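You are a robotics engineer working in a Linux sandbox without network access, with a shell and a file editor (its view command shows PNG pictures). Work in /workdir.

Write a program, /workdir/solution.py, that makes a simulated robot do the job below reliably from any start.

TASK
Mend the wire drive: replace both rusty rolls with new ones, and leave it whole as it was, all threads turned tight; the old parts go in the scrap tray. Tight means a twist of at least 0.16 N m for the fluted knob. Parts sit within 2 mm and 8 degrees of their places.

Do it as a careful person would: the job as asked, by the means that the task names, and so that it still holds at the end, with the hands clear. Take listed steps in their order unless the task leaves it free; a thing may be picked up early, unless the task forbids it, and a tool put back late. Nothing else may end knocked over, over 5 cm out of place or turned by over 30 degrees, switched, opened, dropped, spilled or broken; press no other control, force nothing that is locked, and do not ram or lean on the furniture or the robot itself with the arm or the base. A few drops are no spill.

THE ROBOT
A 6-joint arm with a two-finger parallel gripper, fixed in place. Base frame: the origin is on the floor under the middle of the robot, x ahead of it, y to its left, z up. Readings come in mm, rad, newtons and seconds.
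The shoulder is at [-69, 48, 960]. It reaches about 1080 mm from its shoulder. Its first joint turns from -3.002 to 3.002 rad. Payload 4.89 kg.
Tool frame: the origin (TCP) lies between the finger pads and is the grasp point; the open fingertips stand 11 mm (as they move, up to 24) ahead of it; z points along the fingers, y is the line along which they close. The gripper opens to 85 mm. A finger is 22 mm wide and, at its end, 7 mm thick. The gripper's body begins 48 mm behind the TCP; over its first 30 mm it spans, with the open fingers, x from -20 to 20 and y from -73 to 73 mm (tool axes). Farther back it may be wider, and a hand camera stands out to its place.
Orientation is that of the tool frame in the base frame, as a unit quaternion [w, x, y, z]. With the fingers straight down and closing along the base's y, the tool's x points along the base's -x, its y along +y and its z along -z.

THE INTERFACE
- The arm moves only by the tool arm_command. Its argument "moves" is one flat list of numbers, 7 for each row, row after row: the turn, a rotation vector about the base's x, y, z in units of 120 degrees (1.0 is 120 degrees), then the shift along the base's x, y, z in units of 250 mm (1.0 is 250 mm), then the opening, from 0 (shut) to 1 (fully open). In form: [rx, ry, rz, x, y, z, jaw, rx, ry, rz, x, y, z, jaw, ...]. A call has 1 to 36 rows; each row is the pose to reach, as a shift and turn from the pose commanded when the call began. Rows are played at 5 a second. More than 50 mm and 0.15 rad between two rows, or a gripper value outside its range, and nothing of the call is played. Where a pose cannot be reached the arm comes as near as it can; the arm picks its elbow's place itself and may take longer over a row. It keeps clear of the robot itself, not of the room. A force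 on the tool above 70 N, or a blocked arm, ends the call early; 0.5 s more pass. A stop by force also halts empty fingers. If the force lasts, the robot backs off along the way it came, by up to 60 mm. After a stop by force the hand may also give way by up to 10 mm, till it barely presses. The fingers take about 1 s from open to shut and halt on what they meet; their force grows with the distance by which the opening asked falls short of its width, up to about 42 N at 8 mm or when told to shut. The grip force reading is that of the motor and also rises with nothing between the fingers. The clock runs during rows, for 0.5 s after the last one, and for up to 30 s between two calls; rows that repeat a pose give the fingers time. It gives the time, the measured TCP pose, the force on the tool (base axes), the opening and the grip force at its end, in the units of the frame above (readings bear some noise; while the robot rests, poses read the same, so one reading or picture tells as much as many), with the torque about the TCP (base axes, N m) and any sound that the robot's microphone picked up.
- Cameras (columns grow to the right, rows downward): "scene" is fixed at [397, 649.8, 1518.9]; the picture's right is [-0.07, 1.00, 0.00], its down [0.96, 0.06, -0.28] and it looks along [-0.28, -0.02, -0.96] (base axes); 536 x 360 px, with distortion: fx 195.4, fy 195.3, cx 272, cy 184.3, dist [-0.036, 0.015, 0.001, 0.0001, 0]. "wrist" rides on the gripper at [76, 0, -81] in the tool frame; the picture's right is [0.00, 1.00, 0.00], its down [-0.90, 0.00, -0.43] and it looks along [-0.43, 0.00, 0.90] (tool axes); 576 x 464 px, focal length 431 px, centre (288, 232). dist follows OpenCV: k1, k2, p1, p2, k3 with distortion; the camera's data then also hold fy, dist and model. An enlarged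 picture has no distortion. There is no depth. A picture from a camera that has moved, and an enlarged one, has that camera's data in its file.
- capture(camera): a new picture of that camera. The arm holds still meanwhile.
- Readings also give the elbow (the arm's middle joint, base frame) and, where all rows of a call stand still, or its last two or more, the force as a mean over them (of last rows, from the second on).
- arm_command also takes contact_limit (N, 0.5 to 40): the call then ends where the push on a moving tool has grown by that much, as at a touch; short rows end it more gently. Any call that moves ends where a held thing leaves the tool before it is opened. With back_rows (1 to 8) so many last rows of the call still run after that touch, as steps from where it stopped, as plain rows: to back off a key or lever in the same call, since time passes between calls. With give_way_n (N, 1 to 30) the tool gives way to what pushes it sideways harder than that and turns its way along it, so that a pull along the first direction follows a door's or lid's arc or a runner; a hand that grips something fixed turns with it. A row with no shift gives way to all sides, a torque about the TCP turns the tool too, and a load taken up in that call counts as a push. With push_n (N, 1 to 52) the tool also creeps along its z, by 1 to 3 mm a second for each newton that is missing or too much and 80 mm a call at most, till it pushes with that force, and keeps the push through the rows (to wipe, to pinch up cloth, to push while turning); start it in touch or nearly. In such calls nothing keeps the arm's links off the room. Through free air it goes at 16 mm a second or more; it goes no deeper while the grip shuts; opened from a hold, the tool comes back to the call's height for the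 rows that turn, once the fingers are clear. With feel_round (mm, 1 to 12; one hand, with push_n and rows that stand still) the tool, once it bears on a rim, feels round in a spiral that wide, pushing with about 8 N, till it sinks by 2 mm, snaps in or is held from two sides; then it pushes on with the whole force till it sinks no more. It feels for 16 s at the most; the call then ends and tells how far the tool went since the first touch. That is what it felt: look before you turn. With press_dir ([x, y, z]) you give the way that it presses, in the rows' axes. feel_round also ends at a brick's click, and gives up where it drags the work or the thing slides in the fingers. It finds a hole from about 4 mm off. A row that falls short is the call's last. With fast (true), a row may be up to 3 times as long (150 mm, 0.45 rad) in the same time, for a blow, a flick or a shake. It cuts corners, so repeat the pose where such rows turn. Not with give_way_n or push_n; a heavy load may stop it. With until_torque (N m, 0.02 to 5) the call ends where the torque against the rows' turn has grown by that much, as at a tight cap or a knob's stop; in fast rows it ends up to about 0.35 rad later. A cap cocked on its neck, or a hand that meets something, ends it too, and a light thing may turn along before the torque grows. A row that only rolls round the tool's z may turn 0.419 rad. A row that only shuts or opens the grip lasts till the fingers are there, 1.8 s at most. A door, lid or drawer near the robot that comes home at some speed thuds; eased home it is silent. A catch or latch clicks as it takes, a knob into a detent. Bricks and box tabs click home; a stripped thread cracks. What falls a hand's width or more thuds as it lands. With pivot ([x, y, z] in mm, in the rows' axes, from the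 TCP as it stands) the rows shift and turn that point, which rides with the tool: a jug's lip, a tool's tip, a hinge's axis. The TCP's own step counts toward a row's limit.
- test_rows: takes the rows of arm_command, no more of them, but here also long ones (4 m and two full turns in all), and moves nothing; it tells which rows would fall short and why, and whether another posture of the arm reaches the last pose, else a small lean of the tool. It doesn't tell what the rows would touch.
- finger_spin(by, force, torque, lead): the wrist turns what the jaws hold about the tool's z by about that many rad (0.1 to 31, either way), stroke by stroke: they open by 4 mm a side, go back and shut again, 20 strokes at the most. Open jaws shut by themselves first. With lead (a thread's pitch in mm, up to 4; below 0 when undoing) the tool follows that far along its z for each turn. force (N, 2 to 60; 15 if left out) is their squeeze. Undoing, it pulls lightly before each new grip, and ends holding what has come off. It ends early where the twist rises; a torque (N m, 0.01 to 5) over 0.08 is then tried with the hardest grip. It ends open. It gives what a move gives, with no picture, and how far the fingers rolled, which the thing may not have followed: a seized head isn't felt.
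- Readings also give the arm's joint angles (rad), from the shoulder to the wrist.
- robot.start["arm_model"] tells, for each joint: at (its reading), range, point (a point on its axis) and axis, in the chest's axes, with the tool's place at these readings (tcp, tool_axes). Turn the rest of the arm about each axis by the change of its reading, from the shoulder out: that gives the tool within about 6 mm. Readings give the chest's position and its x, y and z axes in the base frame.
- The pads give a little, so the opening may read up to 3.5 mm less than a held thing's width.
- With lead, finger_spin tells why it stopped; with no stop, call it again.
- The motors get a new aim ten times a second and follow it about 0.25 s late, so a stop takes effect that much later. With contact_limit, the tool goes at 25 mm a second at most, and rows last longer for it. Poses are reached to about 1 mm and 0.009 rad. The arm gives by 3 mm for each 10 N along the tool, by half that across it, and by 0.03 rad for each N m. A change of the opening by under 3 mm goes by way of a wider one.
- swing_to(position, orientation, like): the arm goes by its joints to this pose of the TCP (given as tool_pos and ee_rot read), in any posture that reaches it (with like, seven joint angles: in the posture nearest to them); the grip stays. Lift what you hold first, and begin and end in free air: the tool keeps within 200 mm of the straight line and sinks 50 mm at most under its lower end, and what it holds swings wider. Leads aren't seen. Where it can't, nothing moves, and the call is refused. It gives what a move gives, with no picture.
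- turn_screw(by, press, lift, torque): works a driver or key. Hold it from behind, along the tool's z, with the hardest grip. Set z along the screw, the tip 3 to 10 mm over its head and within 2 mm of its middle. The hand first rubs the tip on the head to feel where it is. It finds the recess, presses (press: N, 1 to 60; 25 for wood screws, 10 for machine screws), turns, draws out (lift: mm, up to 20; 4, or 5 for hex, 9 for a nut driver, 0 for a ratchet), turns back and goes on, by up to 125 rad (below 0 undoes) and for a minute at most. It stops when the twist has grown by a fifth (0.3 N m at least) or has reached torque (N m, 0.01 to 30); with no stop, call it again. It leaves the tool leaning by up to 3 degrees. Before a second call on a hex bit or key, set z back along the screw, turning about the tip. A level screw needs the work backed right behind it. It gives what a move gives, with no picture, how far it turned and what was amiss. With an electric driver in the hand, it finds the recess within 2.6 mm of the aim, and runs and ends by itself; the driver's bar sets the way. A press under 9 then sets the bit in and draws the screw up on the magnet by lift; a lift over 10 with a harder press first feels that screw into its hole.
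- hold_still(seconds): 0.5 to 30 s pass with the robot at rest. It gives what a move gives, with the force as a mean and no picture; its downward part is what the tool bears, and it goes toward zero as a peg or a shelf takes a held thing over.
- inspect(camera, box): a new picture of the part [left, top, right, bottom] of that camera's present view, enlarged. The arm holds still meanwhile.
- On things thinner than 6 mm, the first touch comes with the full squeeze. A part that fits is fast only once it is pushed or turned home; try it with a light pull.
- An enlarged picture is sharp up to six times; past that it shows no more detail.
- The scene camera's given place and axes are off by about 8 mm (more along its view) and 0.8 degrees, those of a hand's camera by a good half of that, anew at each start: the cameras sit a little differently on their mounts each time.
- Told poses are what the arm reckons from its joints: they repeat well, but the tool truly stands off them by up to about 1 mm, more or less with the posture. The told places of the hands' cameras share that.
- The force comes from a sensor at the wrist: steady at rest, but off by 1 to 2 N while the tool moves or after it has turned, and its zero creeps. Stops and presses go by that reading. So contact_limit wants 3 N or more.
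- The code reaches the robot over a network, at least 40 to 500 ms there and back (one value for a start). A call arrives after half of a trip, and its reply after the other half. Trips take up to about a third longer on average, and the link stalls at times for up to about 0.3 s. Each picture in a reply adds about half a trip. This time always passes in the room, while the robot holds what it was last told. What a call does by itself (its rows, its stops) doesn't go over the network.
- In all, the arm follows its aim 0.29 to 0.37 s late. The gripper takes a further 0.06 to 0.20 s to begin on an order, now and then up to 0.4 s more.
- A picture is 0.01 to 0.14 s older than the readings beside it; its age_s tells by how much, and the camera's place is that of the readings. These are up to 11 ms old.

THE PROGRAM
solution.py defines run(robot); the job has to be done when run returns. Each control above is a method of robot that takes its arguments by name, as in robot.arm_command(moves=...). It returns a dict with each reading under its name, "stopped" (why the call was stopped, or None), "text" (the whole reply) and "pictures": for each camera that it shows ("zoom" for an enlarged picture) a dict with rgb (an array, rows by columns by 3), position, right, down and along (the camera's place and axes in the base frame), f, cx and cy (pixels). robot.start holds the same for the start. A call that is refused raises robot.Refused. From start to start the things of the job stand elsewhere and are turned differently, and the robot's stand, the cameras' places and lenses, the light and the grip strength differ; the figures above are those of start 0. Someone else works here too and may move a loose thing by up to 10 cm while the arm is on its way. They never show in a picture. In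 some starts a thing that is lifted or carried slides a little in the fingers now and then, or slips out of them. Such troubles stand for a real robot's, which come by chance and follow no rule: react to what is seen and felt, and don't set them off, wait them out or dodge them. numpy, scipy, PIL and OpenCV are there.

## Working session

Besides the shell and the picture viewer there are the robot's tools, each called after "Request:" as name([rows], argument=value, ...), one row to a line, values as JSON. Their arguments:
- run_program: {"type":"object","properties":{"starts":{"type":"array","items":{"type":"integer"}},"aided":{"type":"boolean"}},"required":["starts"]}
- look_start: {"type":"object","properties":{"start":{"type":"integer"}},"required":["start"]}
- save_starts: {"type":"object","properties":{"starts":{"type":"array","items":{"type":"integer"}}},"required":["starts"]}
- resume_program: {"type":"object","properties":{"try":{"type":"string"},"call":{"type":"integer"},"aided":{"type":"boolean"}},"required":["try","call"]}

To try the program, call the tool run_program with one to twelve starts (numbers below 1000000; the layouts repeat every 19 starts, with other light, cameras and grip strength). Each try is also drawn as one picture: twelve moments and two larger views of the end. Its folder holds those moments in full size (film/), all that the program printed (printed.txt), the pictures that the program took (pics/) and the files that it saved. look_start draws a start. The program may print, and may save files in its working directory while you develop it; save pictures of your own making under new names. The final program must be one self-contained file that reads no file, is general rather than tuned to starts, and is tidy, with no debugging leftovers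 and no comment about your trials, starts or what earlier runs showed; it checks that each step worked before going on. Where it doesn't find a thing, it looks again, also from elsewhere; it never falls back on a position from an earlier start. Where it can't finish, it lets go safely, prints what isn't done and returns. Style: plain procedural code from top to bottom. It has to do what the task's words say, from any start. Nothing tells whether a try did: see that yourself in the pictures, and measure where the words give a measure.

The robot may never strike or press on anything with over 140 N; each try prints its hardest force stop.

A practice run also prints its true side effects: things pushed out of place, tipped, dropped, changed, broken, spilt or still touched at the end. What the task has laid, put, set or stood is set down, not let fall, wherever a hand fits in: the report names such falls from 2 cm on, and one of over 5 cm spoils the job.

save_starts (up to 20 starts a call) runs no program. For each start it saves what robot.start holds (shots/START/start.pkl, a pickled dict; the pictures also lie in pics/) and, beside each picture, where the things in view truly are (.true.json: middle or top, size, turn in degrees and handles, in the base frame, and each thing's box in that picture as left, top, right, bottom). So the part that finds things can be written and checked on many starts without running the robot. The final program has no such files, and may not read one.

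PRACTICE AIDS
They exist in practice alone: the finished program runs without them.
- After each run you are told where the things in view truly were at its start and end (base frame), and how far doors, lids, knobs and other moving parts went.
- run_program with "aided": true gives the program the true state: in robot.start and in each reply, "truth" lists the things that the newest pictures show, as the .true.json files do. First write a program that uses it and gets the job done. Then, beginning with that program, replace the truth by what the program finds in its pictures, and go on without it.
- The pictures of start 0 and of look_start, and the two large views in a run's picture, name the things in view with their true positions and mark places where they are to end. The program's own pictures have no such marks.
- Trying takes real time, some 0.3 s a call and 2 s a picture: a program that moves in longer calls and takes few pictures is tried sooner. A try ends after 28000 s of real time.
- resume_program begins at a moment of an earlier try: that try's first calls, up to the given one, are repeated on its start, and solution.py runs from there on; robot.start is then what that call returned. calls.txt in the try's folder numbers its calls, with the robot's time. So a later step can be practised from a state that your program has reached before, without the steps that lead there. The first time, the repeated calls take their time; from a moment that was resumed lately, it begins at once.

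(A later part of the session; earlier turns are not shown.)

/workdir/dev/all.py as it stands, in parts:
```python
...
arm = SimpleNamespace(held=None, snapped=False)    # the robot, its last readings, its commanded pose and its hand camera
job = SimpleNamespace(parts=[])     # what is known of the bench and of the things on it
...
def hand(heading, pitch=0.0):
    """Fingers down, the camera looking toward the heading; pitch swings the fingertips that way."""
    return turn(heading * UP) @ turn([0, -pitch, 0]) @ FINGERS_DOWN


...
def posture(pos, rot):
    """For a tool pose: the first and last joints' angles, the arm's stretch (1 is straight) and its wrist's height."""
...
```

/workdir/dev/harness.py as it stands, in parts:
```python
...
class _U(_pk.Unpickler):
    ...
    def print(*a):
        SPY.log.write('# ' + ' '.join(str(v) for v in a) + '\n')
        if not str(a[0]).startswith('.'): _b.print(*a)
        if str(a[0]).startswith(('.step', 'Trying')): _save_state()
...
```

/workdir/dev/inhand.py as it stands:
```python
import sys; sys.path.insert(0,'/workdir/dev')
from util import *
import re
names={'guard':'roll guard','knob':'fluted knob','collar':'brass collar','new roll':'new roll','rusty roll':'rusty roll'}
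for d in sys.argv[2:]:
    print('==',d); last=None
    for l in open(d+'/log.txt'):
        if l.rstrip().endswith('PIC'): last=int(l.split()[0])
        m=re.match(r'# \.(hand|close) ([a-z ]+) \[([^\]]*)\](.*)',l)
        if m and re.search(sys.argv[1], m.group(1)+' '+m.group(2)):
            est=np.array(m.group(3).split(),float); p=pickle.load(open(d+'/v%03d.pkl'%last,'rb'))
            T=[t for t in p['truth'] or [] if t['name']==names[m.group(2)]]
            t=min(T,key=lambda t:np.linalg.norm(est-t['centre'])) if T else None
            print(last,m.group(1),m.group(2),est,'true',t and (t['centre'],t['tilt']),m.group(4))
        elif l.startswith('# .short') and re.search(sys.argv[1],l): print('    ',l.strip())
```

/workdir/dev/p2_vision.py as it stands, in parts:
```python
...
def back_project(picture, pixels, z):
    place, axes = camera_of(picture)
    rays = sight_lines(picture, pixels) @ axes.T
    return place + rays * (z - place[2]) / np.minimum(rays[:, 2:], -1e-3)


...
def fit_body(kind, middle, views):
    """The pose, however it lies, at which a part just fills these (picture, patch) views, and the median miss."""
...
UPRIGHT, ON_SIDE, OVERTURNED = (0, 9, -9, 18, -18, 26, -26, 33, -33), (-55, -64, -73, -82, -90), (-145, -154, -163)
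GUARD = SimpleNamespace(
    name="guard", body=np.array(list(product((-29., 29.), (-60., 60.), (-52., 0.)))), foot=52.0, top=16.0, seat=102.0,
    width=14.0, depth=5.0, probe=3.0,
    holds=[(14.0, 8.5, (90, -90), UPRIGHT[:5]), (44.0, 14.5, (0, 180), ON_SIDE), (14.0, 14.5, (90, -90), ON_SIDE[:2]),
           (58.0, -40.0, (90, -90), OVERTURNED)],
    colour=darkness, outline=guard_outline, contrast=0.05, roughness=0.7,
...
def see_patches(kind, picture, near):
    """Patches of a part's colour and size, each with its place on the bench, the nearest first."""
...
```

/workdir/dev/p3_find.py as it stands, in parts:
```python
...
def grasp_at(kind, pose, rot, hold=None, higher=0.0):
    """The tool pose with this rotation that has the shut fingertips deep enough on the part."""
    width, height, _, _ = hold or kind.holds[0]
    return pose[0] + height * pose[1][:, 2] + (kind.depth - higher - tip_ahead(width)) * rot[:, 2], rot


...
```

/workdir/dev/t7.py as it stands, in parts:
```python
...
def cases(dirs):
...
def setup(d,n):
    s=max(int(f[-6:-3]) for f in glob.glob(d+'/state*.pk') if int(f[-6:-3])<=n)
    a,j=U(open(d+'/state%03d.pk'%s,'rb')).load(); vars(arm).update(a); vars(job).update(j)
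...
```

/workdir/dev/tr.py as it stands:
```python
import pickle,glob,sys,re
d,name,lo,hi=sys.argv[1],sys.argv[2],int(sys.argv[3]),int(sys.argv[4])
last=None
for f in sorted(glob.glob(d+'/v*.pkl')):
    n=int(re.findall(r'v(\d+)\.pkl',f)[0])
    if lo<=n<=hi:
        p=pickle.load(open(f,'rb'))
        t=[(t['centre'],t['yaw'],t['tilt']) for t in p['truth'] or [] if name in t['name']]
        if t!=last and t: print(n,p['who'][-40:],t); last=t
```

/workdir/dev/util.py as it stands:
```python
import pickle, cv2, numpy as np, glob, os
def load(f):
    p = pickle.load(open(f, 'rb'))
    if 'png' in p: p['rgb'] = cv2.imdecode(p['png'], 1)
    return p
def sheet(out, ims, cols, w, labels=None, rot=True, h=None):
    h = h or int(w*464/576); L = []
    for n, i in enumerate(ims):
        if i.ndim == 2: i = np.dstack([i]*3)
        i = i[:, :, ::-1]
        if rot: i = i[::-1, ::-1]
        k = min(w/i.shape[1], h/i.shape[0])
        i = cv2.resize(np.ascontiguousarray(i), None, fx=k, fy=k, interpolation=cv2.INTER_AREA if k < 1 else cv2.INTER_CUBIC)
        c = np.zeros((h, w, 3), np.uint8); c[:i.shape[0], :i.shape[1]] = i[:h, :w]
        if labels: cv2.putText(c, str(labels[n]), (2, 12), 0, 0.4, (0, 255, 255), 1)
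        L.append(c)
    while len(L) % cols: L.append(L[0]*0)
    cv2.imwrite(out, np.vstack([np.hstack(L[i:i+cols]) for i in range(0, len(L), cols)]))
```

Request:
run_program(starts=[1,2,5,6,7,8,11,13,14,15,16,17], aided=true)

```text
start 1: the program ran to its end; ended at 1314 s after 644 calls; force stops 0; side effects: roll scrap was pushed out of place; picture: runs/024_start1/film.png
truly, at the start (base frame, mm): new roll middle [498.0, 535.0, 754.0], turned -155.0 degrees; new roll middle [482.0, 741.0, 758.0], turned 87.0 degrees; roll guard middle [535.0, 420.0, 824.0], turned -90.0 degrees; roll scrap top [540.0, 190.0, 744.0], turned -90.0 degrees; scrap tray middle [540.0, 190.0, 757.0], turned -90.0 degrees
truly, at the end (base frame, mm): brass collar middle [535.0, 452.0, 814.0], turned -17.0 degrees; new roll middle [535.0, 452.0, 804.0], turned 105.0 degrees; fluted knob middle [535.0, 452.0, 826.0], turned -28.0 degrees; roll guard middle [535.0, 420.0, 824.0], turned -90.0 degrees; rusty roll middle [537.0, 78.0, 750.0], turned 26.0 degrees; rusty roll middle [507.0, 52.0, 750.0], turned 162.0 degrees; roll scrap top [530.0, 59.0, 744.0], turned -107.0 degrees; leaflet middle [843.0, 344.0, 873.0], turned -73.0 degrees; green roll board middle [517.0, 681.0, 752.0], turned -61.0 degrees; scrap tray middle [530.0, 59.0, 757.0], turned -107.0 degrees
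Trying again: the guard left the fingers.
Trying again: the knob left the fingers.
Trying again: the collar left the fingers.
Trying again: the rusty roll left the fingers.
Trying again: the rusty roll left the fingers.
Trying again: the rusty roll met the tray's rim.
Trying again: the arm did not get to its goal.
Trying again: the collar left the fingers.
Trying again: the guard left the fingers.
Done: both rolls are new, the knobs are tight and the guard is back on.
real 1466 s, cpu 29 s

start 2: the program ran to its end; ended at 2554 s after 1248 calls; force stops 0; side effects: none; picture: runs/024_start2/film.png
truly, at the start (base frame, mm): new roll middle [641.0, 608.0, 758.0], turned 167.0 degrees; new roll middle [564.0, 627.0, 758.0], turned 141.0 degrees; roll guard middle [585.0, 320.0, 824.0], turned -90.0 degrees; rusty roll middle [585.0, 288.0, 804.0], turned -90.0 degrees; roll scrap top [590.0, 90.0, 744.0], turned -90.0 degrees
truly, at the end (base frame, mm): new roll middle [585.0, 288.0, 804.0], turned -143.0 degrees; brass collar middle [585.0, 352.0, 814.0], turned 150.0 degrees; new roll middle [585.0, 352.0, 804.0], turned -168.0 degrees; brass collar middle [585.0, 288.0, 814.0], turned -150.0 degrees; fluted knob middle [354.0, 363.0, 748.0], turned 71.0 degrees; fluted knob middle [529.0, 287.0, 748.0], turned 113.0 degrees; roll guard middle [405.0, 140.0, 774.0], turned -90.0 degrees; rusty roll middle [614.0, 104.0, 750.0], turned -180.0 degrees; rusty roll middle [570.0, 76.0, 750.0], turned 180.0 degrees; roll scrap top [590.0, 90.0, 744.0], turned -90.0 degrees; scrap tray middle [590.0, 90.0, 757.0], turned -90.0 degrees; green roll board middle [656.0, 541.0, 752.0], turned -84.0 degrees; leaflet middle [934.0, 348.0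, 873.0], turned -84.0 degrees
Trying again: the knob left the fingers.
Trying again: the knob left the fingers.
Trying again: the knob is no longer where it was.
Trying again: the collar left the fingers.
Trying again: the collar left the fingers.
Trying again: the collar left the fingers.
Trying again: the collar was not gripped on the drive.
Trying again: the collar left the fingers.
Trying again: the knob left the fingers.
Trying again: the knob was not gripped.
Trying again: the knob was not gripped.
Trying again: the knob was not gripped.
Trying again: the knob was not gripped.
Trying again: the knob was not gripped.
Trying again: the knob was not gripped.
Trying again: the knob was not gripped.
Trying again: the knob was not gripped.
Trying again: the knob was not gripped.
Trying again: the knob was not gripped.
Trying again: the knob was not gripped.
Stopped, since too many tries failed. Not done: screw a knob tight, screw a knob tight, put the guard back.
real 2340 s, cpu 78 s

start 5: the program ran to its end; ended at 934 s after 478 calls; force stops 0; side effects: none; picture: runs/024_start5/film.png
truly, at the start (base frame, mm): new roll middle [519.0, 600.0, 746.0], turned 21.0 degrees; new roll middle [619.0, 586.0, 760.0], turned -96.0 degrees; roll guard middle [635.0, 370.0, 824.0], turned -90.0 degrees; roll scrap top [640.0, 140.0, 744.0], turned -90.0 degrees
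truly, at the end (base frame, mm): new roll middle [635.0, 402.0, 804.0], turned 31.0 degrees; brass collar middle [635.0, 402.0, 814.0], turned -92.0 degrees; fluted knob middle [635.0, 402.0, 826.0], turned -86.0 degrees; roll guard middle [635.0, 370.0, 824.0], turned -90.0 degrees; rusty roll middle [664.0, 154.0, 750.0], turned 90.0 degrees; rusty roll middle [620.0, 126.0, 750.0], turned -180.0 degrees; roll scrap top [640.0, 140.0, 744.0], turned -90.0 degrees; scrap tray middle [640.0, 140.0, 757.0], turned -90.0 degrees; leaflet middle [952.0, 267.0, 873.0], turned -79.0 degrees; green roll board middle [720.0, 656.0, 752.0], turned -89.0 degrees
Trying again: the guard left the fingers.
Trying again: the guard is no longer where it was.
Trying again: the rusty roll left the fingers.
Trying again: the new roll left the fingers.
Done: both rolls are new, the knobs are tight and the guard is back on.
real 1084 s, cpu 14 s

start 6: the program ran to its end; ended at 599 s after 305 calls; force stops 0; side effects: wire drive leaflet is still touched; picture: runs/024_start6/film.png
truly, at the start (base frame, mm): new roll middle [493.0, -322.0, 746.0], turned 56.0 degrees; new roll middle [614.0, -107.0, 761.0], turned -35.0 degrees; roll guard middle [585.0, -280.0, 824.0], turned -90.0 degrees; roll scrap top [590.0, -510.0, 744.0], turned -90.0 degrees; green roll board middle [604.0, -41.0, 752.0], turned -102.0 degrees
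truly, at the end (base frame, mm): new roll middle [493.0, -322.0, 746.0], turned 56.0 degrees; fluted knob middle [585.0, -248.0, 826.0], turned -90.0 degrees; fluted knob middle [585.0, -312.0, 833.0], turned 50.0 degrees; roll guard middle [405.0, -448.0, 774.0], turned -90.0 degrees; rusty roll middle [585.0, -248.0, 804.0], turned -90.0 degrees; rusty roll middle [585.0, -312.0, 804.0], turned -90.0 degrees; roll scrap top [590.0, -510.0, 744.0], turned -90.0 degrees; leaflet middle [922.0, -318.0, 873.0], turned -104.0 degrees; scrap tray middle [590.0, -510.0, 757.0], turned -90.0 degrees
Trying again: the knob left the fingers.
Stopped, since the knob was not found. Not done: take a knob off, take a knob off, take a collar off, take a collar off, scrap a rusty roll, scrap a rusty roll, fit a new roll, fit a new roll, put a collar back, put a collar back, screw a knob tight, screw a knob tight, put the guard back.
real 690 s, cpu 16 s

start 7: the program ran to its end; ended at 988 s after 516 calls; force stops 0; side effects: none; picture: runs/024_start7/film.png
truly, at the start (base frame, mm): new roll middle [515.0, 511.0, 761.0], turned -10.0 degrees; new roll middle [399.0, 620.0, 758.0], turned -105.0 degrees; roll guard middle [535.0, 370.0, 824.0], turned -90.0 degrees; roll scrap top [540.0, 140.0, 744.0], turned -90.0 degrees
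truly, at the end (base frame, mm): brass collar middle [535.0, 402.0, 814.0], turned -91.0 degrees; new roll middle [535.0, 402.0, 804.0], turned -95.0 degrees; fluted knob middle [535.0, 402.0, 826.0], turned -85.0 degrees; roll guard middle [535.0, 370.0, 824.0], turned -90.0 degrees; scrap tray middle [540.0, 140.0, 757.0], turned -90.0 degrees; green roll board middle [500.0, 606.0, 752.0], turned -69.0 degrees; leaflet middle [869.0, 435.0, 873.0], turned -84.0 degrees
Trying again: the guard left the fingers.
Trying again: the knob left the fingers.
Trying again: the knob left the fingers.
Trying again: the collar left the fingers.
Trying again: the rusty roll left the fingers.
Trying again: the knob left the fingers.
Done: both rolls are new, the knobs are tight and the guard is back on.
real 1206 s, cpu 15 s

start 8: the program ran to its end; ended at 1081 s after 540 calls; force stops 0; side effects: none; picture: runs/024_start8/film.png
truly, at the start (base frame, mm): new roll middle [584.0, 808.0, 758.0], turned 26.0 degrees; new roll middle [560.0, 733.0, 758.0], turned -77.0 degrees; roll guard middle [635.0, 470.0, 824.0], turned -90.0 degrees; roll scrap top [640.0, 240.0, 744.0], turned -90.0 degrees
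truly, at the end (base frame, mm): new roll middle [635.0, 502.0, 804.0], turned 113.0 degrees; brass collar middle [635.0, 502.0, 814.0], turned -90.0 degrees; fluted knob middle [635.0, 502.0, 826.0], turned -82.0 degrees; roll guard middle [635.0, 470.0, 824.0], turned -90.0 degrees; rusty roll middle [664.0, 253.0, 750.0], turned 180.0 degrees; rusty roll middle [619.0, 226.0, 750.0], turned -90.0 degrees; roll scrap top [640.0, 240.0, 744.0], turned -90.0 degrees; scrap tray middle [640.0, 240.0, 757.0], turned -90.0 degrees; green roll board middle [665.0, 711.0, 752.0], turned -88.0 degrees; leaflet middle [951.0, 497.0, 873.0], turned -88.0 degrees
Trying again: the collar left the fingers.
Trying again: the collar was not gripped.
Trying again: the collar left the fingers.
Trying again: the collar was not gripped.
Trying again: the collar left the fingers.
Trying again: the rusty roll left the fingers.
Trying again: the rusty roll left the fingers.
Trying again: the new roll left the fingers.
Trying again: the knob left the fingers.
Done: both rolls are new, the knobs are tight and the guard is back on.
real 1314 s, cpu 16 s

start 11: the program ran to its end; ended at 990 s after 505 calls; force stops 0; side effects: none; picture: runs/024_start11/film.png
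truly, at the start (base frame, mm): new roll middle [428.0, 488.0, 746.0], turned -46.0 degrees; new roll middle [471.0, 628.0, 746.0], turned 10.0 degrees; roll guard middle [535.0, 370.0, 824.0], turned -90.0 degrees; roll scrap top [540.0, 140.0, 744.0], turned -90.0 degrees
truly, at the end (base frame, mm): brass collar middle [535.0, 402.0, 814.0], turned -92.0 degrees; new roll middle [535.0, 402.0, 804.0], turned 119.0 degrees; fluted knob middle [535.0, 402.0, 826.0], turned -80.0 degrees; roll guard middle [535.0, 370.0, 824.0], turned -90.0 degrees; rusty roll middle [563.0, 155.0, 750.0], turned -180.0 degrees; rusty roll middle [519.0, 126.0, 750.0], turned -171.0 degrees; roll scrap top [540.0, 140.0, 744.0], turned -90.0 degrees; scrap tray middle [540.0, 140.0, 757.0], turned -90.0 degrees; green roll board middle [602.0, 615.0, 752.0], turned -92.0 degrees; leaflet middle [870.0, 443.0, 873.0], turned -95.0 degrees
Trying again: the knob left the fingers.
Trying again: the rusty roll left the fingers.
Trying again: the rusty roll left the fingers.
Trying again: the new roll left the fingers.
Trying again: the guard left the fingers.
Done: both rolls are new, the knobs are tight and the guard is back on.
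real 1169 s, cpu 14 s

start 13: the program ran to its end; ended at 1019 s after 541 calls; force stops 0; side effects: none; picture: runs/024_start13/film.png
truly, at the start (base frame, mm): new roll middle [636.0, -8.0, 746.0], turned 38.0 degrees; new roll middle [830.0, 2.0, 758.0], turned 8.0 degrees; roll guard middle [735.0, -230.0, 824.0], turned -90.0 degrees; roll scrap top [740.0, -460.0, 744.0], turned -90.0 degrees
truly, at the end (base frame, mm): new roll middle [735.0, -262.0, 804.0], turned 13.0 degrees; brass collar middle [735.0, -198.0, 814.0], turned -92.0 degrees; new roll middle [735.0, -198.0, 804.0], turned 77.0 degrees; brass collar middle [735.0, -262.0, 814.0], turned -92.0 degrees; fluted knob middle [735.0, -198.0, 826.0], turned 149.0 degrees; fluted knob middle [735.0, -262.0, 826.0], turned -171.0 degrees; roll guard middle [735.0, -230.0, 824.0], turned -90.0 degrees; rusty roll middle [762.0, -447.0, 750.0], turned 4.0 degrees; rusty roll middle [718.0, -474.0, 750.0], turned -5.0 degrees; roll scrap top [740.0, -460.0, 744.0], turned -90.0 degrees; scrap tray middle [740.0, -460.0, 757.0], turned -90.0 degrees; leaflet middle [1068.0, -235.0, 873.0], turned -86.0 degrees; green roll board middle [798.0, 53.0, 752.0], turned -90.0 degrees
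Trying again: the guard left the fingers.
Trying again: the knob left the fingers.
Trying again: the knob had toppled.
Trying again: the knob had toppled.
Trying again: the rusty roll left the fingers.
Trying again: the new roll left the fingers.
Done: both rolls are new, the knobs are tight and the guard is back on.
real 1263 s, cpu 21 s

start 14: the program ran to its end; ended at 1172 s after 566 calls; force stops 0; side effects: none; picture: runs/024_start14/film.png
truly, at the start (base frame, mm): new roll middle [481.0, 518.0, 753.0], turned 131.0 degrees; new roll middle [496.0, 582.0, 753.0], turned -112.0 degrees; roll guard middle [535.0, 320.0, 824.0], turned -90.0 degrees; rusty roll middle [535.0, 352.0, 804.0], turned -90.0 degrees; roll scrap top [540.0, 90.0, 744.0], turned -90.0 degrees
truly, at the end (base frame, mm): brass collar middle [535.0, 352.0, 814.0], turned -91.0 degrees; new roll middle [535.0, 352.0, 804.0], turned -54.0 degrees; fluted knob middle [535.0, 352.0, 826.0], turned -86.0 degrees; roll guard middle [535.0, 320.0, 824.0], turned -90.0 degrees; rusty roll middle [564.0, 103.0, 750.0], turned 180.0 degrees; rusty roll middle [520.0, 75.0, 750.0], turned -180.0 degrees; roll scrap top [540.0, 90.0, 744.0], turned -90.0 degrees; green roll board middle [611.0, 529.0, 752.0], turned -103.0 degrees; scrap tray middle [540.0, 90.0, 757.0], turned -90.0 degrees; leaflet middle [905.0, 308.0, 873.0], turned -91.0 degrees
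Trying again: the guard left the fingers.
Trying again: the knob left the fingers.
Trying again: the rusty roll left the fingers.
Trying again: the new roll left the fingers.
Trying again: the new roll left the fingers.
Trying again: the new roll left the fingers.
Trying again: the new roll left the fingers.
Trying again: the new roll left the fingers.
Trying again: the collar left the fingers.
Trying again: the collar left the fingers.
Trying again: the collar left the fingers.
Done: both rolls are new, the knobs are tight and the guard is back on.
real 1375 s, cpu 16 s

start 15: the program ran to its end; ended at 1268 s after 592 calls; force stops 0; side effects: none; picture: runs/024_start15/film.png
truly, at the start (base frame, mm): new roll middle [536.0, 760.0, 746.0], turned -165.0 degrees; new roll middle [570.0, 641.0, 746.0], turned -2.0 degrees; roll guard middle [635.0, 470.0, 824.0], turned -90.0 degrees; roll scrap top [640.0, 240.0, 744.0], turned -90.0 degrees; scrap tray middle [640.0, 240.0, 757.0], turned -90.0 degrees
truly, at the end (base frame, mm): new roll middle [635.0, 502.0, 804.0], turned -155.0 degrees; brass collar middle [635.0, 502.0, 814.0], turned -90.0 degrees; fluted knob middle [635.0, 502.0, 826.0], turned -46.0 degrees; roll guard middle [635.0, 470.0, 824.0], turned -90.0 degrees; rusty roll middle [656.0, 268.0, 750.0], turned -111.0 degrees; rusty roll middle [619.0, 228.0, 750.0], turned -180.0 degrees; roll scrap top [640.0, 240.0, 744.0], turned -90.0 degrees; scrap tray middle [640.0, 240.0, 757.0], turned -90.0 degrees; leaflet middle [958.0, 492.0, 873.0], turned -85.0 degrees; green roll board middle [709.0, 724.0, 752.0], turned -95.0 degrees
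Trying again: the knob left the fingers.
Trying again: the collar left the fingers.
Trying again: the collar left the fingers.
Trying again: the collar left the fingers.
Trying again: the rusty roll left the fingers.
Trying again: the rusty roll left the fingers.
Trying again: the new roll left the fingers.
Trying again: the new roll was not gripped on the drive.
Trying again: the new roll was not gripped.
Trying again: the new roll was not gripped.
Trying again: the new roll left the fingers.
Trying again: the new roll left the fingers.
Done: both rolls are new, the knobs are tight and the guard is back on.
real 1374 s, cpu 18 s

start 16: the program ran to its end; ended at 918 s after 473 calls; force stops 0; side effects: none; picture: runs/024_start16/film.png
truly, at the start (base frame, mm): new roll middle [624.0, 663.0, 758.0], turned -130.0 degrees; new roll middle [483.0, 515.0, 746.0], turned 48.0 degrees; roll guard middle [585.0, 370.0, 824.0], turned -90.0 degrees; roll scrap top [590.0, 140.0, 744.0], turned -90.0 degrees
truly, at the end (base frame, mm): new roll middle [585.0, 402.0, 804.0], turned -120.0 degrees; brass collar middle [585.0, 402.0, 814.0], turned -91.0 degrees; fluted knob middle [585.0, 402.0, 826.0], turned -64.0 degrees; roll guard middle [585.0, 370.0, 824.0], turned -90.0 degrees; rusty roll middle [612.0, 155.0, 750.0], turned 180.0 degrees; rusty roll middle [568.0, 127.0, 750.0], turned -180.0 degrees; roll scrap top [590.0, 140.0, 744.0], turned -90.0 degrees; green roll board middle [660.0, 586.0, 752.0], turned -92.0 degrees; scrap tray middle [590.0, 140.0, 757.0], turned -90.0 degrees; leaflet middle [897.0, 360.0, 873.0], turned -89.0 degrees
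Trying again: the guard left the fingers.
Trying again: the knob left the fingers.
Trying again: the collar left the fingers.
Trying again: the collar left the fingers.
Done: both rolls are new, the knobs are tight and the guard is back on.
real 1090 s, cpu 12 s

start 17: the program ran to its end; ended at 1030 s after 513 calls; force stops 0; side effects: none; picture: runs/024_start17/film.png
truly, at the start (base frame, mm): new roll middle [499.0, 720.0, 758.0], turned 108.0 degrees; new roll middle [555.0, 635.0, 758.0], turned -17.0 degrees; roll guard middle [535.0, 420.0, 824.0], turned -90.0 degrees; roll scrap top [540.0, 190.0, 744.0], turned -90.0 degrees
truly, at the end (base frame, mm): new roll middle [535.0, 452.0, 804.0], turned 113.0 degrees; brass collar middle [535.0, 452.0, 814.0], turned -97.0 degrees; new roll middle [535.0, 388.0, 804.0], turned 76.0 degrees; brass collar middle [535.0, 388.0, 814.0], turned -91.0 degrees; fluted knob middle [535.0, 452.0, 826.0], turned -82.0 degrees; fluted knob middle [535.0, 388.0, 826.0], turned 13.0 degrees; roll guard middle [358.0, 240.0, 800.0], turned 177.0 degrees; rusty roll middle [563.0, 204.0, 750.0], turned -180.0 degrees; rusty roll middle [519.0, 177.0, 750.0], turned -174.0 degrees; roll scrap top [540.0, 190.0, 744.0], turned -90.0 degrees; scrap tray middle [540.0, 190.0, 757.0], turned -90.0 degrees
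Trying again: the knob left the fingers.
Trying again: the collar left the fingers.
Trying again: the collar is no longer where it was.
Trying again: the rusty roll left the fingers.
Trying again: the new roll left the fingers.
Trying again: the guard left the fingers.
Trying again: the guard had toppled.
Stopped, since the guard lies out of reach. Not done: put the guard back.
real 1213 s, cpu 15 s
```

```bash
cd /workdir && echo == 1; grep -B22 -A22 "met the tray" runs/024_start1/log.txt | cut -c1-165 | sed 's/pick>take_from_bench>//'; python3 dev/tr.py runs/024_start1 "scrap tray" 0 999;  python3 dev/tr.py runs/024_start1 "rusty" 190 330
```

```text
== 1
329 scrap>locate>look_all_round>look_at>travel>move t701 [608.3, 158.7, 912.2] h-115 l0 F[-1.4, -11.8, 9.7] Tz0.04 g84.7 
330 scrap>locate>look_all_round>look_at>snap PIC
331 scrap>locate>look_at>travel>move t706 [649.8, 303.1, 1014.3] h16 l14 F[-0.2, -5.1, 4.2] Tz-0.15 g84.7 
332 scrap>locate>look_at>snap PIC
333 scrap>locate>close_look>look_at>travel>move t709 [495.2, 287.3, 886.3] h55 l0 F[0.2, -3.5, 2.1] Tz0.01 g84.7 
334 scrap>locate>close_look>look_at>snap PIC
335 scrap>locate>close_look>look_at>travel>move t712 [485.8, 328.9, 901.9] h-14 l0 F[-0.4, -7.3, 5.3] Tz0.02 g84.7 
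336 scrap>locate>close_look>look_at>snap PIC
337 scrap>locate>close_look>look_at>travel>move t717 [530.4, 287.4, 901.9] h107 l0 F[0.3, -0.7, 0.7] Tz0.0 g84.7 
338 scrap>locate>close_look>look_at>snap PIC
# .close rusty roll [519.2 320.5 751. ] 11.8 0.9484126984126984 0.0
# .plan rusty roll 1.9 3.1 [-0.    0.5  -0.87] (40.0, 54.0)
339 scrap>travel>move t723 [519.3, 299.3, 786.7] h90 l30 F[0.4, -2.7, -0.3] Tz0.0 g53.9 
340 scrap>last_look>snap PIC
# .confirm rusty roll [ 0.27 -0.08  0.  ] 0.94
341 scrap>creep t725 [519.3, 311.4, 766.3] h90 l30 F[-0.2, 0.0, 0.0] Tz-0.01 g53.9 
342 scrap>set_gap t727 [519.3, 311.2, 766.4] h90 l30 F[-0.4, -0.5, -0.2] Tz-0.01 g38.7 
343 scrap>move t728 [519.6, 304.0, 780.4] h90 l30 F[0.0, 0.1, -1.7] Tz-0.01 g38.7 
344 scrap>carry>move t734 [557.6, 204.3, 808.4] h-0 l18 F[-1.5, -2.7, 4.8] Tz0.19 g38.5 
345 scrap>set_down>move t735 [557.6, 204.2, 808.4] h-0 l18 F[-1.3, -2.7, 4.9] Tz0.18 g38.5 
346 scrap>set_down>creep t737 [558.1, 204.1, 799.7] h-0 l18 F[-0.5, 0.1, 0.6] Tz0.01 g38.5 stopped in row 4: the force on the tool changed 
347 scrap>set_down>creep t738 [557.3, 204.0, 799.9] h-0 l18 F[0.6, 0.5, 0.1] Tz0.01 g38.5 
# Trying again: the rusty roll met the tray's rim.
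348 scrap>find_tray>travel>move t740 [551.5, 189.8, 900.4] h-0 l0 F[0.8, 0.1, -1.0] Tz0.02 g38.5 
349 scrap>find_tray>snap PIC
350 scrap>find_tray>travel>move t742 [570.7, 189.8, 1030.3] h-0 l0 F[0.5, 0.6, -1.1] Tz0.02 g38.5 
351 scrap>find_tray>snap PIC
# .tray [537.5 105.  740.4] -10.9
352 scrap>carry>move t750 [557.9, 120.6, 815.3] h-11 l18 F[0.8, 4.7, 17.4] Tz0.02 g38.7 
353 scrap>carry>move t752 [555.7, 115.1, 810.5] h-11 l18 F[-0.8, -3.1, 6.0] Tz0.04 g38.7 
# .off [-0.2 -0.6  2.2] [ 0.001 -0.004 -0.002]
354 scrap>carry>move t753 [556.1, 115.2, 810.4] h-11 l18 F[-2.0, -3.3, 10.6] Tz0.04 g38.7 
# .off [ 0.2 -0.5  2.1] [ 0.001 -0.004 -0.002]
# Trying again: the arm did not get to its goal.
355 scrap>find_tray>travel>move t756 [547.2, 104.6, 896.4] h-11 l0 F[0.5, -0.1, -0.6] Tz0.02 g38.7 
# .off [-0.1  1.5 -4. ] [-0.002  0.004 -0.   ]
356 scrap>find_tray>travel>move t757 [548.0, 102.4, 900.0] h-11 l0 F[-0.1, -0.3, -0.9] Tz0.02 g38.7 
357 scrap>find_tray>snap PIC
# .tray [530.6  57.  740.4] -17.6
358 scrap>carry>move t762 [550.3, 65.0, 808.6] h-18 l18 F[-0.3, -1.1, -0.1] Tz0.06 g38.7 
359 scrap>set_down>move t763 [550.3, 64.9, 808.6] h-18 l18 F[-0.2, -0.7, -0.1] Tz0.05 g38.7 
360 scrap>set_down>creep t766 [550.0, 65.6, 784.7] h-18 l18 F[-0.2, 0.3, 1.3] Tz0.0 g38.7 stopped in row 8: the force on the tool changed 
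361 scrap>set_down>creep t767 [550.0, 65.6, 784.7] h-18 l18 F[0.2, 0.3, 0.5] Tz-0.01 g38.7 
362 scrap>release>set_gap t768 [550.0, 65.6, 784.7] h-18 l18 F[0.0, 0.0, 0.0] Tz-0.01 g48.0 
363 scrap>find_tray>travel>move t771 [539.9, 54.1, 900.3] h-17 l0 F[1.0, 0.3, -0.1] Tz0.01 g48.0 
1 find_guard_on_drive>places_for_the_drive [([540.0, 190.0, 757.0], -90.0, 0)]
349 scrap>find_tray>snap [([538.0, 106.0, 757.0], -101.0, 0)]
357 scrap>find_tray>snap [([530.0, 59.0, 757.0], -107.0, 0)]
192 p>pick>take_from_drive>look_in_hand>snap [([535.0, 452.0, 804.0], -90.0, 0), ([535.0, 388.0, 804.0], -90.0, 0)]
201 scrap>find_tray>snap [([535.0, 452.0, 804.0], -90.0, 0), ([520.0, 177.0, 750.0], 180.0, 0)]
215 scrap>find_tray>snap [([467.0, 362.0, 746.0], -54.0, 180), ([520.0, 177.0, 750.0], 180.0, 0)]
233 scrap>find_tray>snap [([519.0, 321.0, 750.0], 138.0, 13), ([520.0, 177.0, 750.0], 180.0, 0)]
```

```bash
cd /workdir && echo == 6; grep -B3 -A9 "# .drop" runs/024_start6/log.txt | cut -c1-165; python3 dev/tr.py runs/024_start6 "leaflet" 0 999; grep -E "stopped|# .off" runs/024_start6/log.txt | cut -c1-190 | tail; awk '{if (match($0,/F\[[^]]*\]/)) {s=substr($0,RSTART+2,RLENGTH-3); split(s,a,","); if (a[1]^2+a[2]^2+a[3]^2>25 && $1>80) print substr($0,1,190)}}' runs/024_start6/log.txt | head
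```

```text
== 6
66 take_knob_off>unscrew t137 [585.3, -312.9, 854.7] h120 l0 F[-15.0, 2.6, 8.8] Tz0.41 g26.4 
67 take_knob_off>unscrew>draw_off>creep t138 [585.2, -312.3, 859.8] h120 l0 F[-0.5, 0.0, 0.3] Tz0.0 g26.4 
68 take_knob_off>park>carry>move t140 [552.5, -312.1, 864.7] h120 l0 F[1.2, 0.1, 3.1] Tz0.01 g31.6 
# .drop knob [-33. -32. 106.]
69 take_knob_off>park>carry>move t141 [552.6, -312.2, 863.8] h120 l0 F[0.0, -0.2, 1.2] Tz0.02 g0.0 
70 take_knob_off>park>carry>move t142 [552.6, -312.2, 863.8] h120 l0 F[0.0, -0.1, 1.4] Tz0.01 g0.0 
# Trying again: the knob left the fingers.
71 back_off>set_gap t144 [552.6, -312.2, 863.8] h120 l0 F[-0.3, -0.1, 1.3] Tz0.01 g8.0 
72 back_off>move t145 [552.2, -312.0, 901.9] h120 l0 F[0.2, -0.1, 0.7] Tz0.0 g8.0 
73 take_knob_off>pick>take_from_bench>locate>look_at>travel>move t150 [538.6, -297.5, 1013.2] h-46 l14 F[10.7, -3.2, -7.1] Tz-0.14 g85.2 
74 take_knob_off>pick>take_from_bench>locate>look_at>snap PIC
75 take_knob_off>pick>take_from_bench>locate>look_all_round>look_at>travel>move t155 [570.5, -375.2, 904.8] h69 l0 F[2.1, -0.7, -1.3] Tz-0.05 g85.2 
76 take_knob_off>pick>take_from_bench>locate>look_all_round>look_at>snap PIC
3 e_drive>find_guard_on_drive>look_at>snap [([892.0, -312.0, 873.0], -103.0, 0)]
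104 rom_bench>locate>close_look>look_at>snap [([898.0, -313.0, 873.0], -104.0, 0)]
183 bench>locate>look_all_round>look_at>snap [([900.0, -315.0, 873.0], -104.0, 0)]
185 bench>locate>look_all_round>look_at>snap [([905.0, -315.0, 873.0], -103.0, 0)]
263 bench>locate>look_all_round>look_at>snap [([913.0, -313.0, 873.0], -105.0, 0)]
269 bench>locate>look_all_round>look_at>snap [([915.0, -315.0, 873.0], -105.0, 0)]
297 bench>locate>look_all_round>look_at>snap [([917.0, -314.0, 873.0], -105.0, 0)]
303 bench>locate>look_all_round>look_at>snap [([922.0, -318.0, 873.0], -104.0, 0)]
12 measure_drive>feel_top>creep t22 [585.5, -280.2, 882.4] h-90 l0 F[-0.2, 0.8, 0.6] Tz0.0 g2.8 stopped in row 6: the force on the tool changed 
28 park>lay_on_bench>set_down>creep t50 [405.3, -448.8, 820.5] h-90 l0 F[0.3, 0.5, 0.0] Tz0.0 g14.0 stopped in row 9: the force on the tool changed 
81 take_knob_off>pick>take_from_bench>locate>look_all_round>look_at>travel>move t164 [617.4, -331.5, 905.1] h-160 l0 F[17.4, -3.1, -11.4] Tz-0.5 g85.2 
85 take_knob_off>pick>take_from_bench>locate>look_all_round>look_at>travel>move t176 [593.4, -188.3, 905.4] h3 l0 F[8.1, -1.5, -4.9] Tz-0.22 g85.2 
87 take_knob_off>pick>take_from_bench>locate>look_all_round>look_at>travel>move t179 [614.9, -154.2, 905.0] h-65 l0 F[13.4, -2.8, -8.7] Tz-0.38 g85.2 
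89 take_knob_off>pick>take_from_bench>locate>look_all_round>look_at>travel>move t182 [658.2, -167.2, 905.1] h-146 l0 F[16.9, -2.8, -11.5] Tz-0.5 g85.2 
93 take_knob_off>pick>take_from_bench>locate>look_all_round>look_at>travel>move t192 [374.2, -378.2, 904.8] h-29 l0 F[10.5, -2.2, -6.7] Tz-0.29 g85.2 
95 take_knob_off>pick>take_from_bench>locate>look_all_round>look_at>travel>move t195 [410.2, -360.6, 905.3] h-98 l0 F[14.9, -2.8, -9.9] Tz-0.44 g85.2 
97 take_knob_off>pick>take_from_bench>locate>look_all_round>look_at>travel>move t198 [440.6, -395.5, 905.1] h-179 l0 F[17.9, -2.5, -12.0] Tz-0.51 g85.2 
99 take_knob_off>pick>take_from_bench>locate>look_at>travel>move t203 [642.9, -196.4, 1012.8] h-31 l14 F[9.6, -2.2, -6.3] Tz-0.19 g85.2 
101 take_knob_off>pick>take_from_bench>locate>close_look>look_at>travel>move t206 [874.7, -193.0, 910.0] h13 l0 F[7.2, -1.2, -4.5] Tz-0.19 g85.2 
103 take_knob_off>pick>take_from_bench>locate>close_look>look_at>travel>move t209 [889.5, -155.9, 910.8] h-56 l0 F[11.0, -1.9, -7.0] Tz-0.35 g85.2 
```

```bash
cd /workdir && python3 dev/tr.py runs/024_start1 "roll scrap" 200 360; grep -B9 "knob was not gripped" runs/024_start2/log.txt | grep -E "# .(plan|conf)|creep|set_gap" | cut -c1-150 | sed 's/pick>take_from_bench>//' | head -16; grep "close knob" runs/024_start2/log.txt | tail -n +3 | head -12; n=$(grep -B3 "drop knob" runs/024_start2/log.txt | tail -2 | head -1 | cut -d' ' -f1); echo $n; python3 dev/tr.py runs/024_start2 knob $n 1300; echo == 8; grep -B12 "collar was not gripped" runs/024_start8/log.txt | grep -E "# .(plan|conf|close)|creep|set_gap" | cut -c1-150 | sed 's/pick>take_from_bench>//'; python3 dev/inhand.py 'close collar' runs/024_start8; echo == 15;  python3 dev/inhand.py 'close new|plan new' runs/024_start15; grep -B12 "roll was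 not gripped" runs/024_start15/log.txt | grep -E "# .(plan|conf|close|drop)|creep|set_gap" | cut -c1-150 | sed 's/pick>take_from_bench>//'
```

```text
# .plan knob -5.6 22.0 [ 0.57 -0.05 -0.82] (26.6, 31.6)
# .confirm knob toppled 1.0
393 creep t823 [515.1, 288.4, 769.3] h-25 l34 F[-0.2, -0.1, -0.3] Tz0.0 g31.2 stopped in row 6: the force on the tool changed 
394 set_gap t824 [515.0, 288.4, 769.3] h-25 l34 F[-0.3, 0.2, -0.1] Tz-0.03 g31.2 
# .plan knob -5.0 23.9 [ 0.35  0.27 -0.9 ] (26.6, 31.6)
# .confirm knob toppled 1.0
484 creep t1019 [519.9, 280.4, 771.1] h-4 l27 F[-0.1, -0.1, 1.1] Tz0.01 g31.5 stopped in row 6: the force on the tool changed 
485 set_gap t1020 [519.9, 280.4, 771.1] h-4 l27 F[0.0, 0.1, 0.4] Tz0.0 g31.5 
# .plan knob -4.5 28.9 [ 0.35  0.3  -0.89] (26.6, 31.6)
# .confirm knob toppled 1.0
551 creep t1150 [519.5, 280.0, 771.2] h-3 l28 F[-0.5, 0.0, 1.1] Tz-0.02 g32.1 stopped in row 6: the force on the tool changed 
552 set_gap t1152 [519.5, 279.9, 771.2] h-3 l28 F[-0.3, 0.0, 0.8] Tz0.0 g32.1 
# .plan knob -5.3 29.4 [ 0.59  0.05 -0.8 ] (26.6, 31.6)
# .confirm knob toppled 1.0
592 creep t1234 [513.6, 286.4, 770.1] h-19 l37 F[-0.9, -0.1, 1.1] Tz-0.01 g32.1 stopped in row 6: the force on the tool changed 
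593 set_gap t1235 [513.6, 286.4, 770.1] h-19 l37 F[-0.5, 0.1, 0.3] Tz-0.02 g32.1 
# .close knob [460.3 437.4 748.9] 6.5 0.984375 -0.5
# .close knob [567.8  75.6 765.5] 26.7 0.296875 -0.2258996
# .close knob [570.1  76.2 756.7] body [-0.15 -0.   -0.99] 2.81 4
# .close knob [528.5 287.5 749.4] body [-0.24  0.29 -0.93] 1.1 4
# .close knob [611.3 110.6 770.5] 5.5 0.5546875 0.23775494
# .close knob [614.1 104.7 756.6] body [-0.15 -0.04 -0.99] 2.88 4
# .close knob [567.1  77.7 768.2] 28.6 0.28125 0.0
# .close knob [570.   76.5 757. ] body [-0.15 -0.01 -0.99] 2.84 4
# .close knob [565.2  76.6 766.9] 2.3 0.5234375 0.021808147
# .close knob [570.   76.2 756.9] body [-0.19  0.05 -0.98] 2.84 4
# .close knob [528.4 287.3 749.2] body [-0.24  0.29 -0.93] 1.32 4
# .close knob [528.4 287.4 749.4] body [-0.25  0.29 -0.92] 1.11 4
354
1001 rom_bench>locate>close_look>look_at>snap [([354.0, 363.0, 748.0], 71.0, 0), ([529.0, 287.0, 748.0], 113.0, 180)]
1157 pick>take_from_bench>locate>look_at>snap [([529.0, 287.0, 748.0], 113.0, 180)]
360 pick>take_from_bench>locate>look_at>snap [([354.0, 363.0, 748.0], 71.0, 0), ([529.0, 287.0, 748.0], 113.0, 180)]
747 pick>take_from_bench>locate>look_at>snap [([529.0, 287.0, 748.0], 113.0, 180)]
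796 pick>take_from_bench>locate>look_at>snap [([354.0, 363.0, 748.0], 71.0, 0), ([529.0, 287.0, 748.0], 113.0, 180)]
866 pick>take_from_bench>locate>look_at>snap [([529.0, 287.0, 748.0], 113.0, 180)]
913 pick>take_from_bench>locate>look_at>snap [([354.0, 363.0, 748.0], 71.0, 0), ([529.0, 287.0, 748.0], 113.0, 180)]
== 8
# .close collar [594.1 438.2 795.8] 6.1 0.765625 0.0
# .plan collar 6.4 3.1 [ 0.03 -0.1  -0.99] (27.0, 41.0)
# .confirm collar [0.16 0.42 0.  ] 0.83
136 creep t309 [593.1, 440.5, 819.1] h180 l6 F[0.0, 0.4, -0.6] Tz0.01 g41.1 
137 set_gap t311 [594.1, 441.3, 821.9] h180 l6 F[-0.4, 0.8, 5.9] Tz-0.02 g0.0 
138 set_gap t313 [594.1, 441.3, 822.0] h180 l6 F[-0.1, 0.0, -0.8] Tz-0.01 g40.8 
# .close collar [594.  419.  795.8] 5.0 0.765625 0.0
# .plan collar 5.8 2.2 [-0.01 -0.09 -1.  ] (27.0, 41.0)
# .confirm collar [-0.26  0.51  0.  ] 0.94
164 creep t354 [593.9, 421.4, 817.8] h-0 l5 F[-0.4, -0.2, 0.7] Tz0.01 g40.5 
165 set_gap t357 [593.9, 422.4, 821.7] h-0 l5 F[-2.7, 2.3, 9.3] Tz-0.03 g0.0 
166 set_gap t359 [593.9, 422.3, 822.0] h-0 l5 F[-0.6, 0.6, 0.0] Tz-0.01 g40.8 
== runs/024_start8
133 close collar [594.1 438.2 795.8] true ([595.0, 438.0, 794.0], 0)  6.1 0.765625 0.0
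147 close collar [592.9 427.5 795.4] true ([593.0, 427.0, 794.0], 0)  3.7 0.7890625 0.0
161 close collar [594.  419.  795.8] true ([594.0, 419.0, 794.0], 0)  5.0 0.765625 0.0
175 close collar [589.5 409.  795.2] true ([590.0, 409.0, 794.0], 0)  7.5 0.828125 0.0
191 close collar [533.4 423.  745.9] true ([534.0, 423.0, 744.0], 0)  6.0 0.71875 0.0
== 15
== runs/024_start15
264 close new roll [570.5 642.  746.2] true ([570.0, 641.0, 746.0], 0)  0.4 1.0 0.0
285 close new roll [594.8 436.9 796.1] true ([594.0, 436.0, 796.0], 0)  0.3 1.0 0.0
298 close new roll [594.8 437.  796.2] true ([594.0, 436.0, 796.0], 0)  0.4 1.0 0.0
311 close new roll [594.8 437.  796. ] true ([594.0, 436.0, 796.0], 0)  0.3 1.0 0.0
327 close new roll [532.3 453.5 746.5] true ([532.0, 453.0, 746.0], 180)  0.4 1.0 0.0
346 close new roll [536.3 760.7 746. ] true None  0.2 1.0 0.0
362 close new roll [533.5 601.  745.7] true None  0.1 1.0 0.0
268 set_gap t590 [570.9, 642.0, 764.6] h10 l0 F[0.2, 0.1, 0.3] Tz-0.01 g39.3 
# .drop new roll [  1. -33. 104.]
273 back_off>set_gap t604 [636.0, 437.9, 862.6] h90 l0 F[-1.2, -1.2, 1.5] Tz-0.04 g8.0 
276 pick>take_from_drive>creep t610 [636.2, 438.5, 822.1] h90 l0 F[-0.3, -0.5, 0.4] Tz0.01 g52.4 
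277 pick>take_from_drive>set_gap t612 [634.9, 438.8, 822.1] h90 l0 F[-3.7, -0.8, 0.7] Tz0.01 g13.9 
# .close new roll [594.8 436.9 796.1] 0.3 1.0 0.0
# .plan new roll 6.6 1.3 [-0.  0. -1.] (40.0, 54.0)
# .confirm new roll [ 0.06 -0.4   0.  ] 1.0
288 creep t632 [595.2, 436.9, 818.8] h-0 l1 F[0.0, -0.2, 0.6] Tz0.0 g54.4 stopped in row 7: the force on the tool changed 
289 set_gap t633 [595.3, 436.8, 818.8] h-0 l1 F[0.3, -0.2, 0.1] Tz0.01 g54.4 
# .close new roll [594.8 437.  796.2] 0.4 1.0 0.0
# .plan new roll 6.6 1.3 [-0.01  0.   -1.  ] (40.0, 54.0)
# .confirm new roll [-0.29  0.    0.  ] 1.0
301 creep t657 [595.1, 437.2, 818.6] h180 l0 F[-0.5, -0.4, 0.7] Tz-0.02 g54.4 stopped in row 6: the force on the tool changed 
302 set_gap t659 [595.2, 437.2, 818.7] h180 l0 F[-0.5, -0.5, -0.1] Tz-0.01 g54.4 Traceback (most recent call last):
  File "/workdir/dev/tr.py", line 8, in <module>
    t=[(t['centre'],t['yaw'],t['tilt']) for t in p['truth'] or [] if name in t['name']]
        ~^^^^^^^^^^
KeyError: 'centre'
```

```bash
cd /workdir && sed -i "s/t\['centre'\],t\['yaw'\],t\['tilt'\]/t.get('centre') or t.get('top'),t['yaw'],t.get('tilt')/" dev/tr.py; python3 dev/tr.py runs/024_start1 "roll scrap" 200 360; grep -A60 "drop guard" runs/024_start17/log.txt | grep "^#" | cut -c1-130; cd dev; cat > t9.py <<'E'
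from t7 import *
d='/workdir/runs/023_start6'; setup(d,206); p=load(d+'/v206.pkl')
print((back_project(p,[[(516-380)*576/380,(526-306)*576/380]],job.bench+58)-job.drive[0])@job.drive[1])
p=load(d+'/v210.pkl'); print((back_project(p,[[(1397-1140)*576/380,(494-306)*576/380]],job.bench+58)-job.drive[0])@job.drive[1])
d='/workdir/runs/024_start17'
for d_,kind,at,pics in cases([d]):
    if kind is GUARD:
        setup(d,pics[0]); P=[load(d+'/v%03d.pkl'%n) for n in pics]
        views=[(p,patch) for p in P for place,patch in see_patches(kind,p,at)[:1]]
        pose,miss=fit_body(kind,at,views); print(pose[0],pose[1].round(2),miss)
for h,pi in np.radians(list(product((90,-90),ON_SIDE))):
    pos,rot=grasp_at(GUARD,pose,pose[1]@hand(h,pi),GUARD.holds[2])
    print(np.degrees([h,pi]),rot[:,2].round(2),np.round(posture(pos,rot),2), arm.roll_limit)
E
python3 t9.py
```

```text
201 scrap>find_tray>snap [([540.0, 190.0, 744.0], -90.0, None)]
349 scrap>find_tray>snap [([538.0, 106.0, 744.0], -101.0, None)]
357 scrap>find_tray>snap [([530.0, 59.0, 744.0], -107.0, None)]
# .drop guard [ -0.  -0. 161.]
# Trying again: the guard left the fingers.
# .close guard [326.3 355.6 755.4] body [ 0.59 -0.03 -0.81] 0.78 4
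# .plan guard 10.0 25.5 [ 0.58  0.26 -0.77] (58.0, 72.0)
# .confirm guard toppled 0.75
# Trying again: the guard had toppled.
# .close guard [340.3 242.9 797. ] body [-1.    0.09 -0.02] 0.86 3
# Stopped, since the guard lies out of reach. Not done: put the guard back.
[[-29.48447636  62.74448846  58.        ]]
[[-28.99505399  64.94213958  58.        ]]
[326.26228394 355.60364216 755.41559232] [[-0.8   0.05  0.59]
 [ 0.04  1.   -0.03]
 [-0.59 -0.   -0.81]] 0.7777209336241881
[340.00581202 241.4455027  797.59229559] [[ 0.06  0.02 -1.  ]
 [ 1.    0.01  0.06]
 [ 0.01 -1.   -0.02]] 1.2011426851426563
[ 90. -55.] [ 0.55 -0.04  0.83] [  0.63   2.54   0.66 534.81] 2.85433
[ 90. -64.] [ 0.42 -0.03  0.91] [  0.54   2.58   0.69 525.11] 2.85433
[ 90. -73.] [ 0.27 -0.03  0.96] [4.7000e-01 2.6300e+00 7.1000e-01 5.2267e+02] 2.85433
[ 90. -82.] [ 0.12 -0.02  0.99] [4.1000e-01 2.6800e+00 7.3000e-01 5.2771e+02] 2.85433
[ 90. -90.] [-0.02 -0.01  1.  ] [3.6000e-01 2.7200e+00 7.5000e-01 5.3838e+02] 2.85433
[-90. -55.] [ 0.59 -0.03 -0.81] [6.4000e-01 6.0000e-01 1.9000e-01 9.5905e+02] 2.85433
[-90. -64.] [ 0.46 -0.02 -0.89] [5.5000e-01 5.7000e-01 2.0000e-01 9.9061e+02] 2.85433
[-90. -73.] [ 0.31 -0.01 -0.95] [4.80000e-01 5.20000e-01 2.30000e-01 1.01792e+03] 2.85433
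[-90. -82.] [ 0.16 -0.   -0.99] [4.10000e-01 4.70000e-01 2.70000e-01 1.04051e+03] 2.85433
[-90. -90.] [ 0.02  0.01 -1.  ] [3.60000e-01 4.20000e-01 3.00000e-01 1.05619e+03] 2.85433
```

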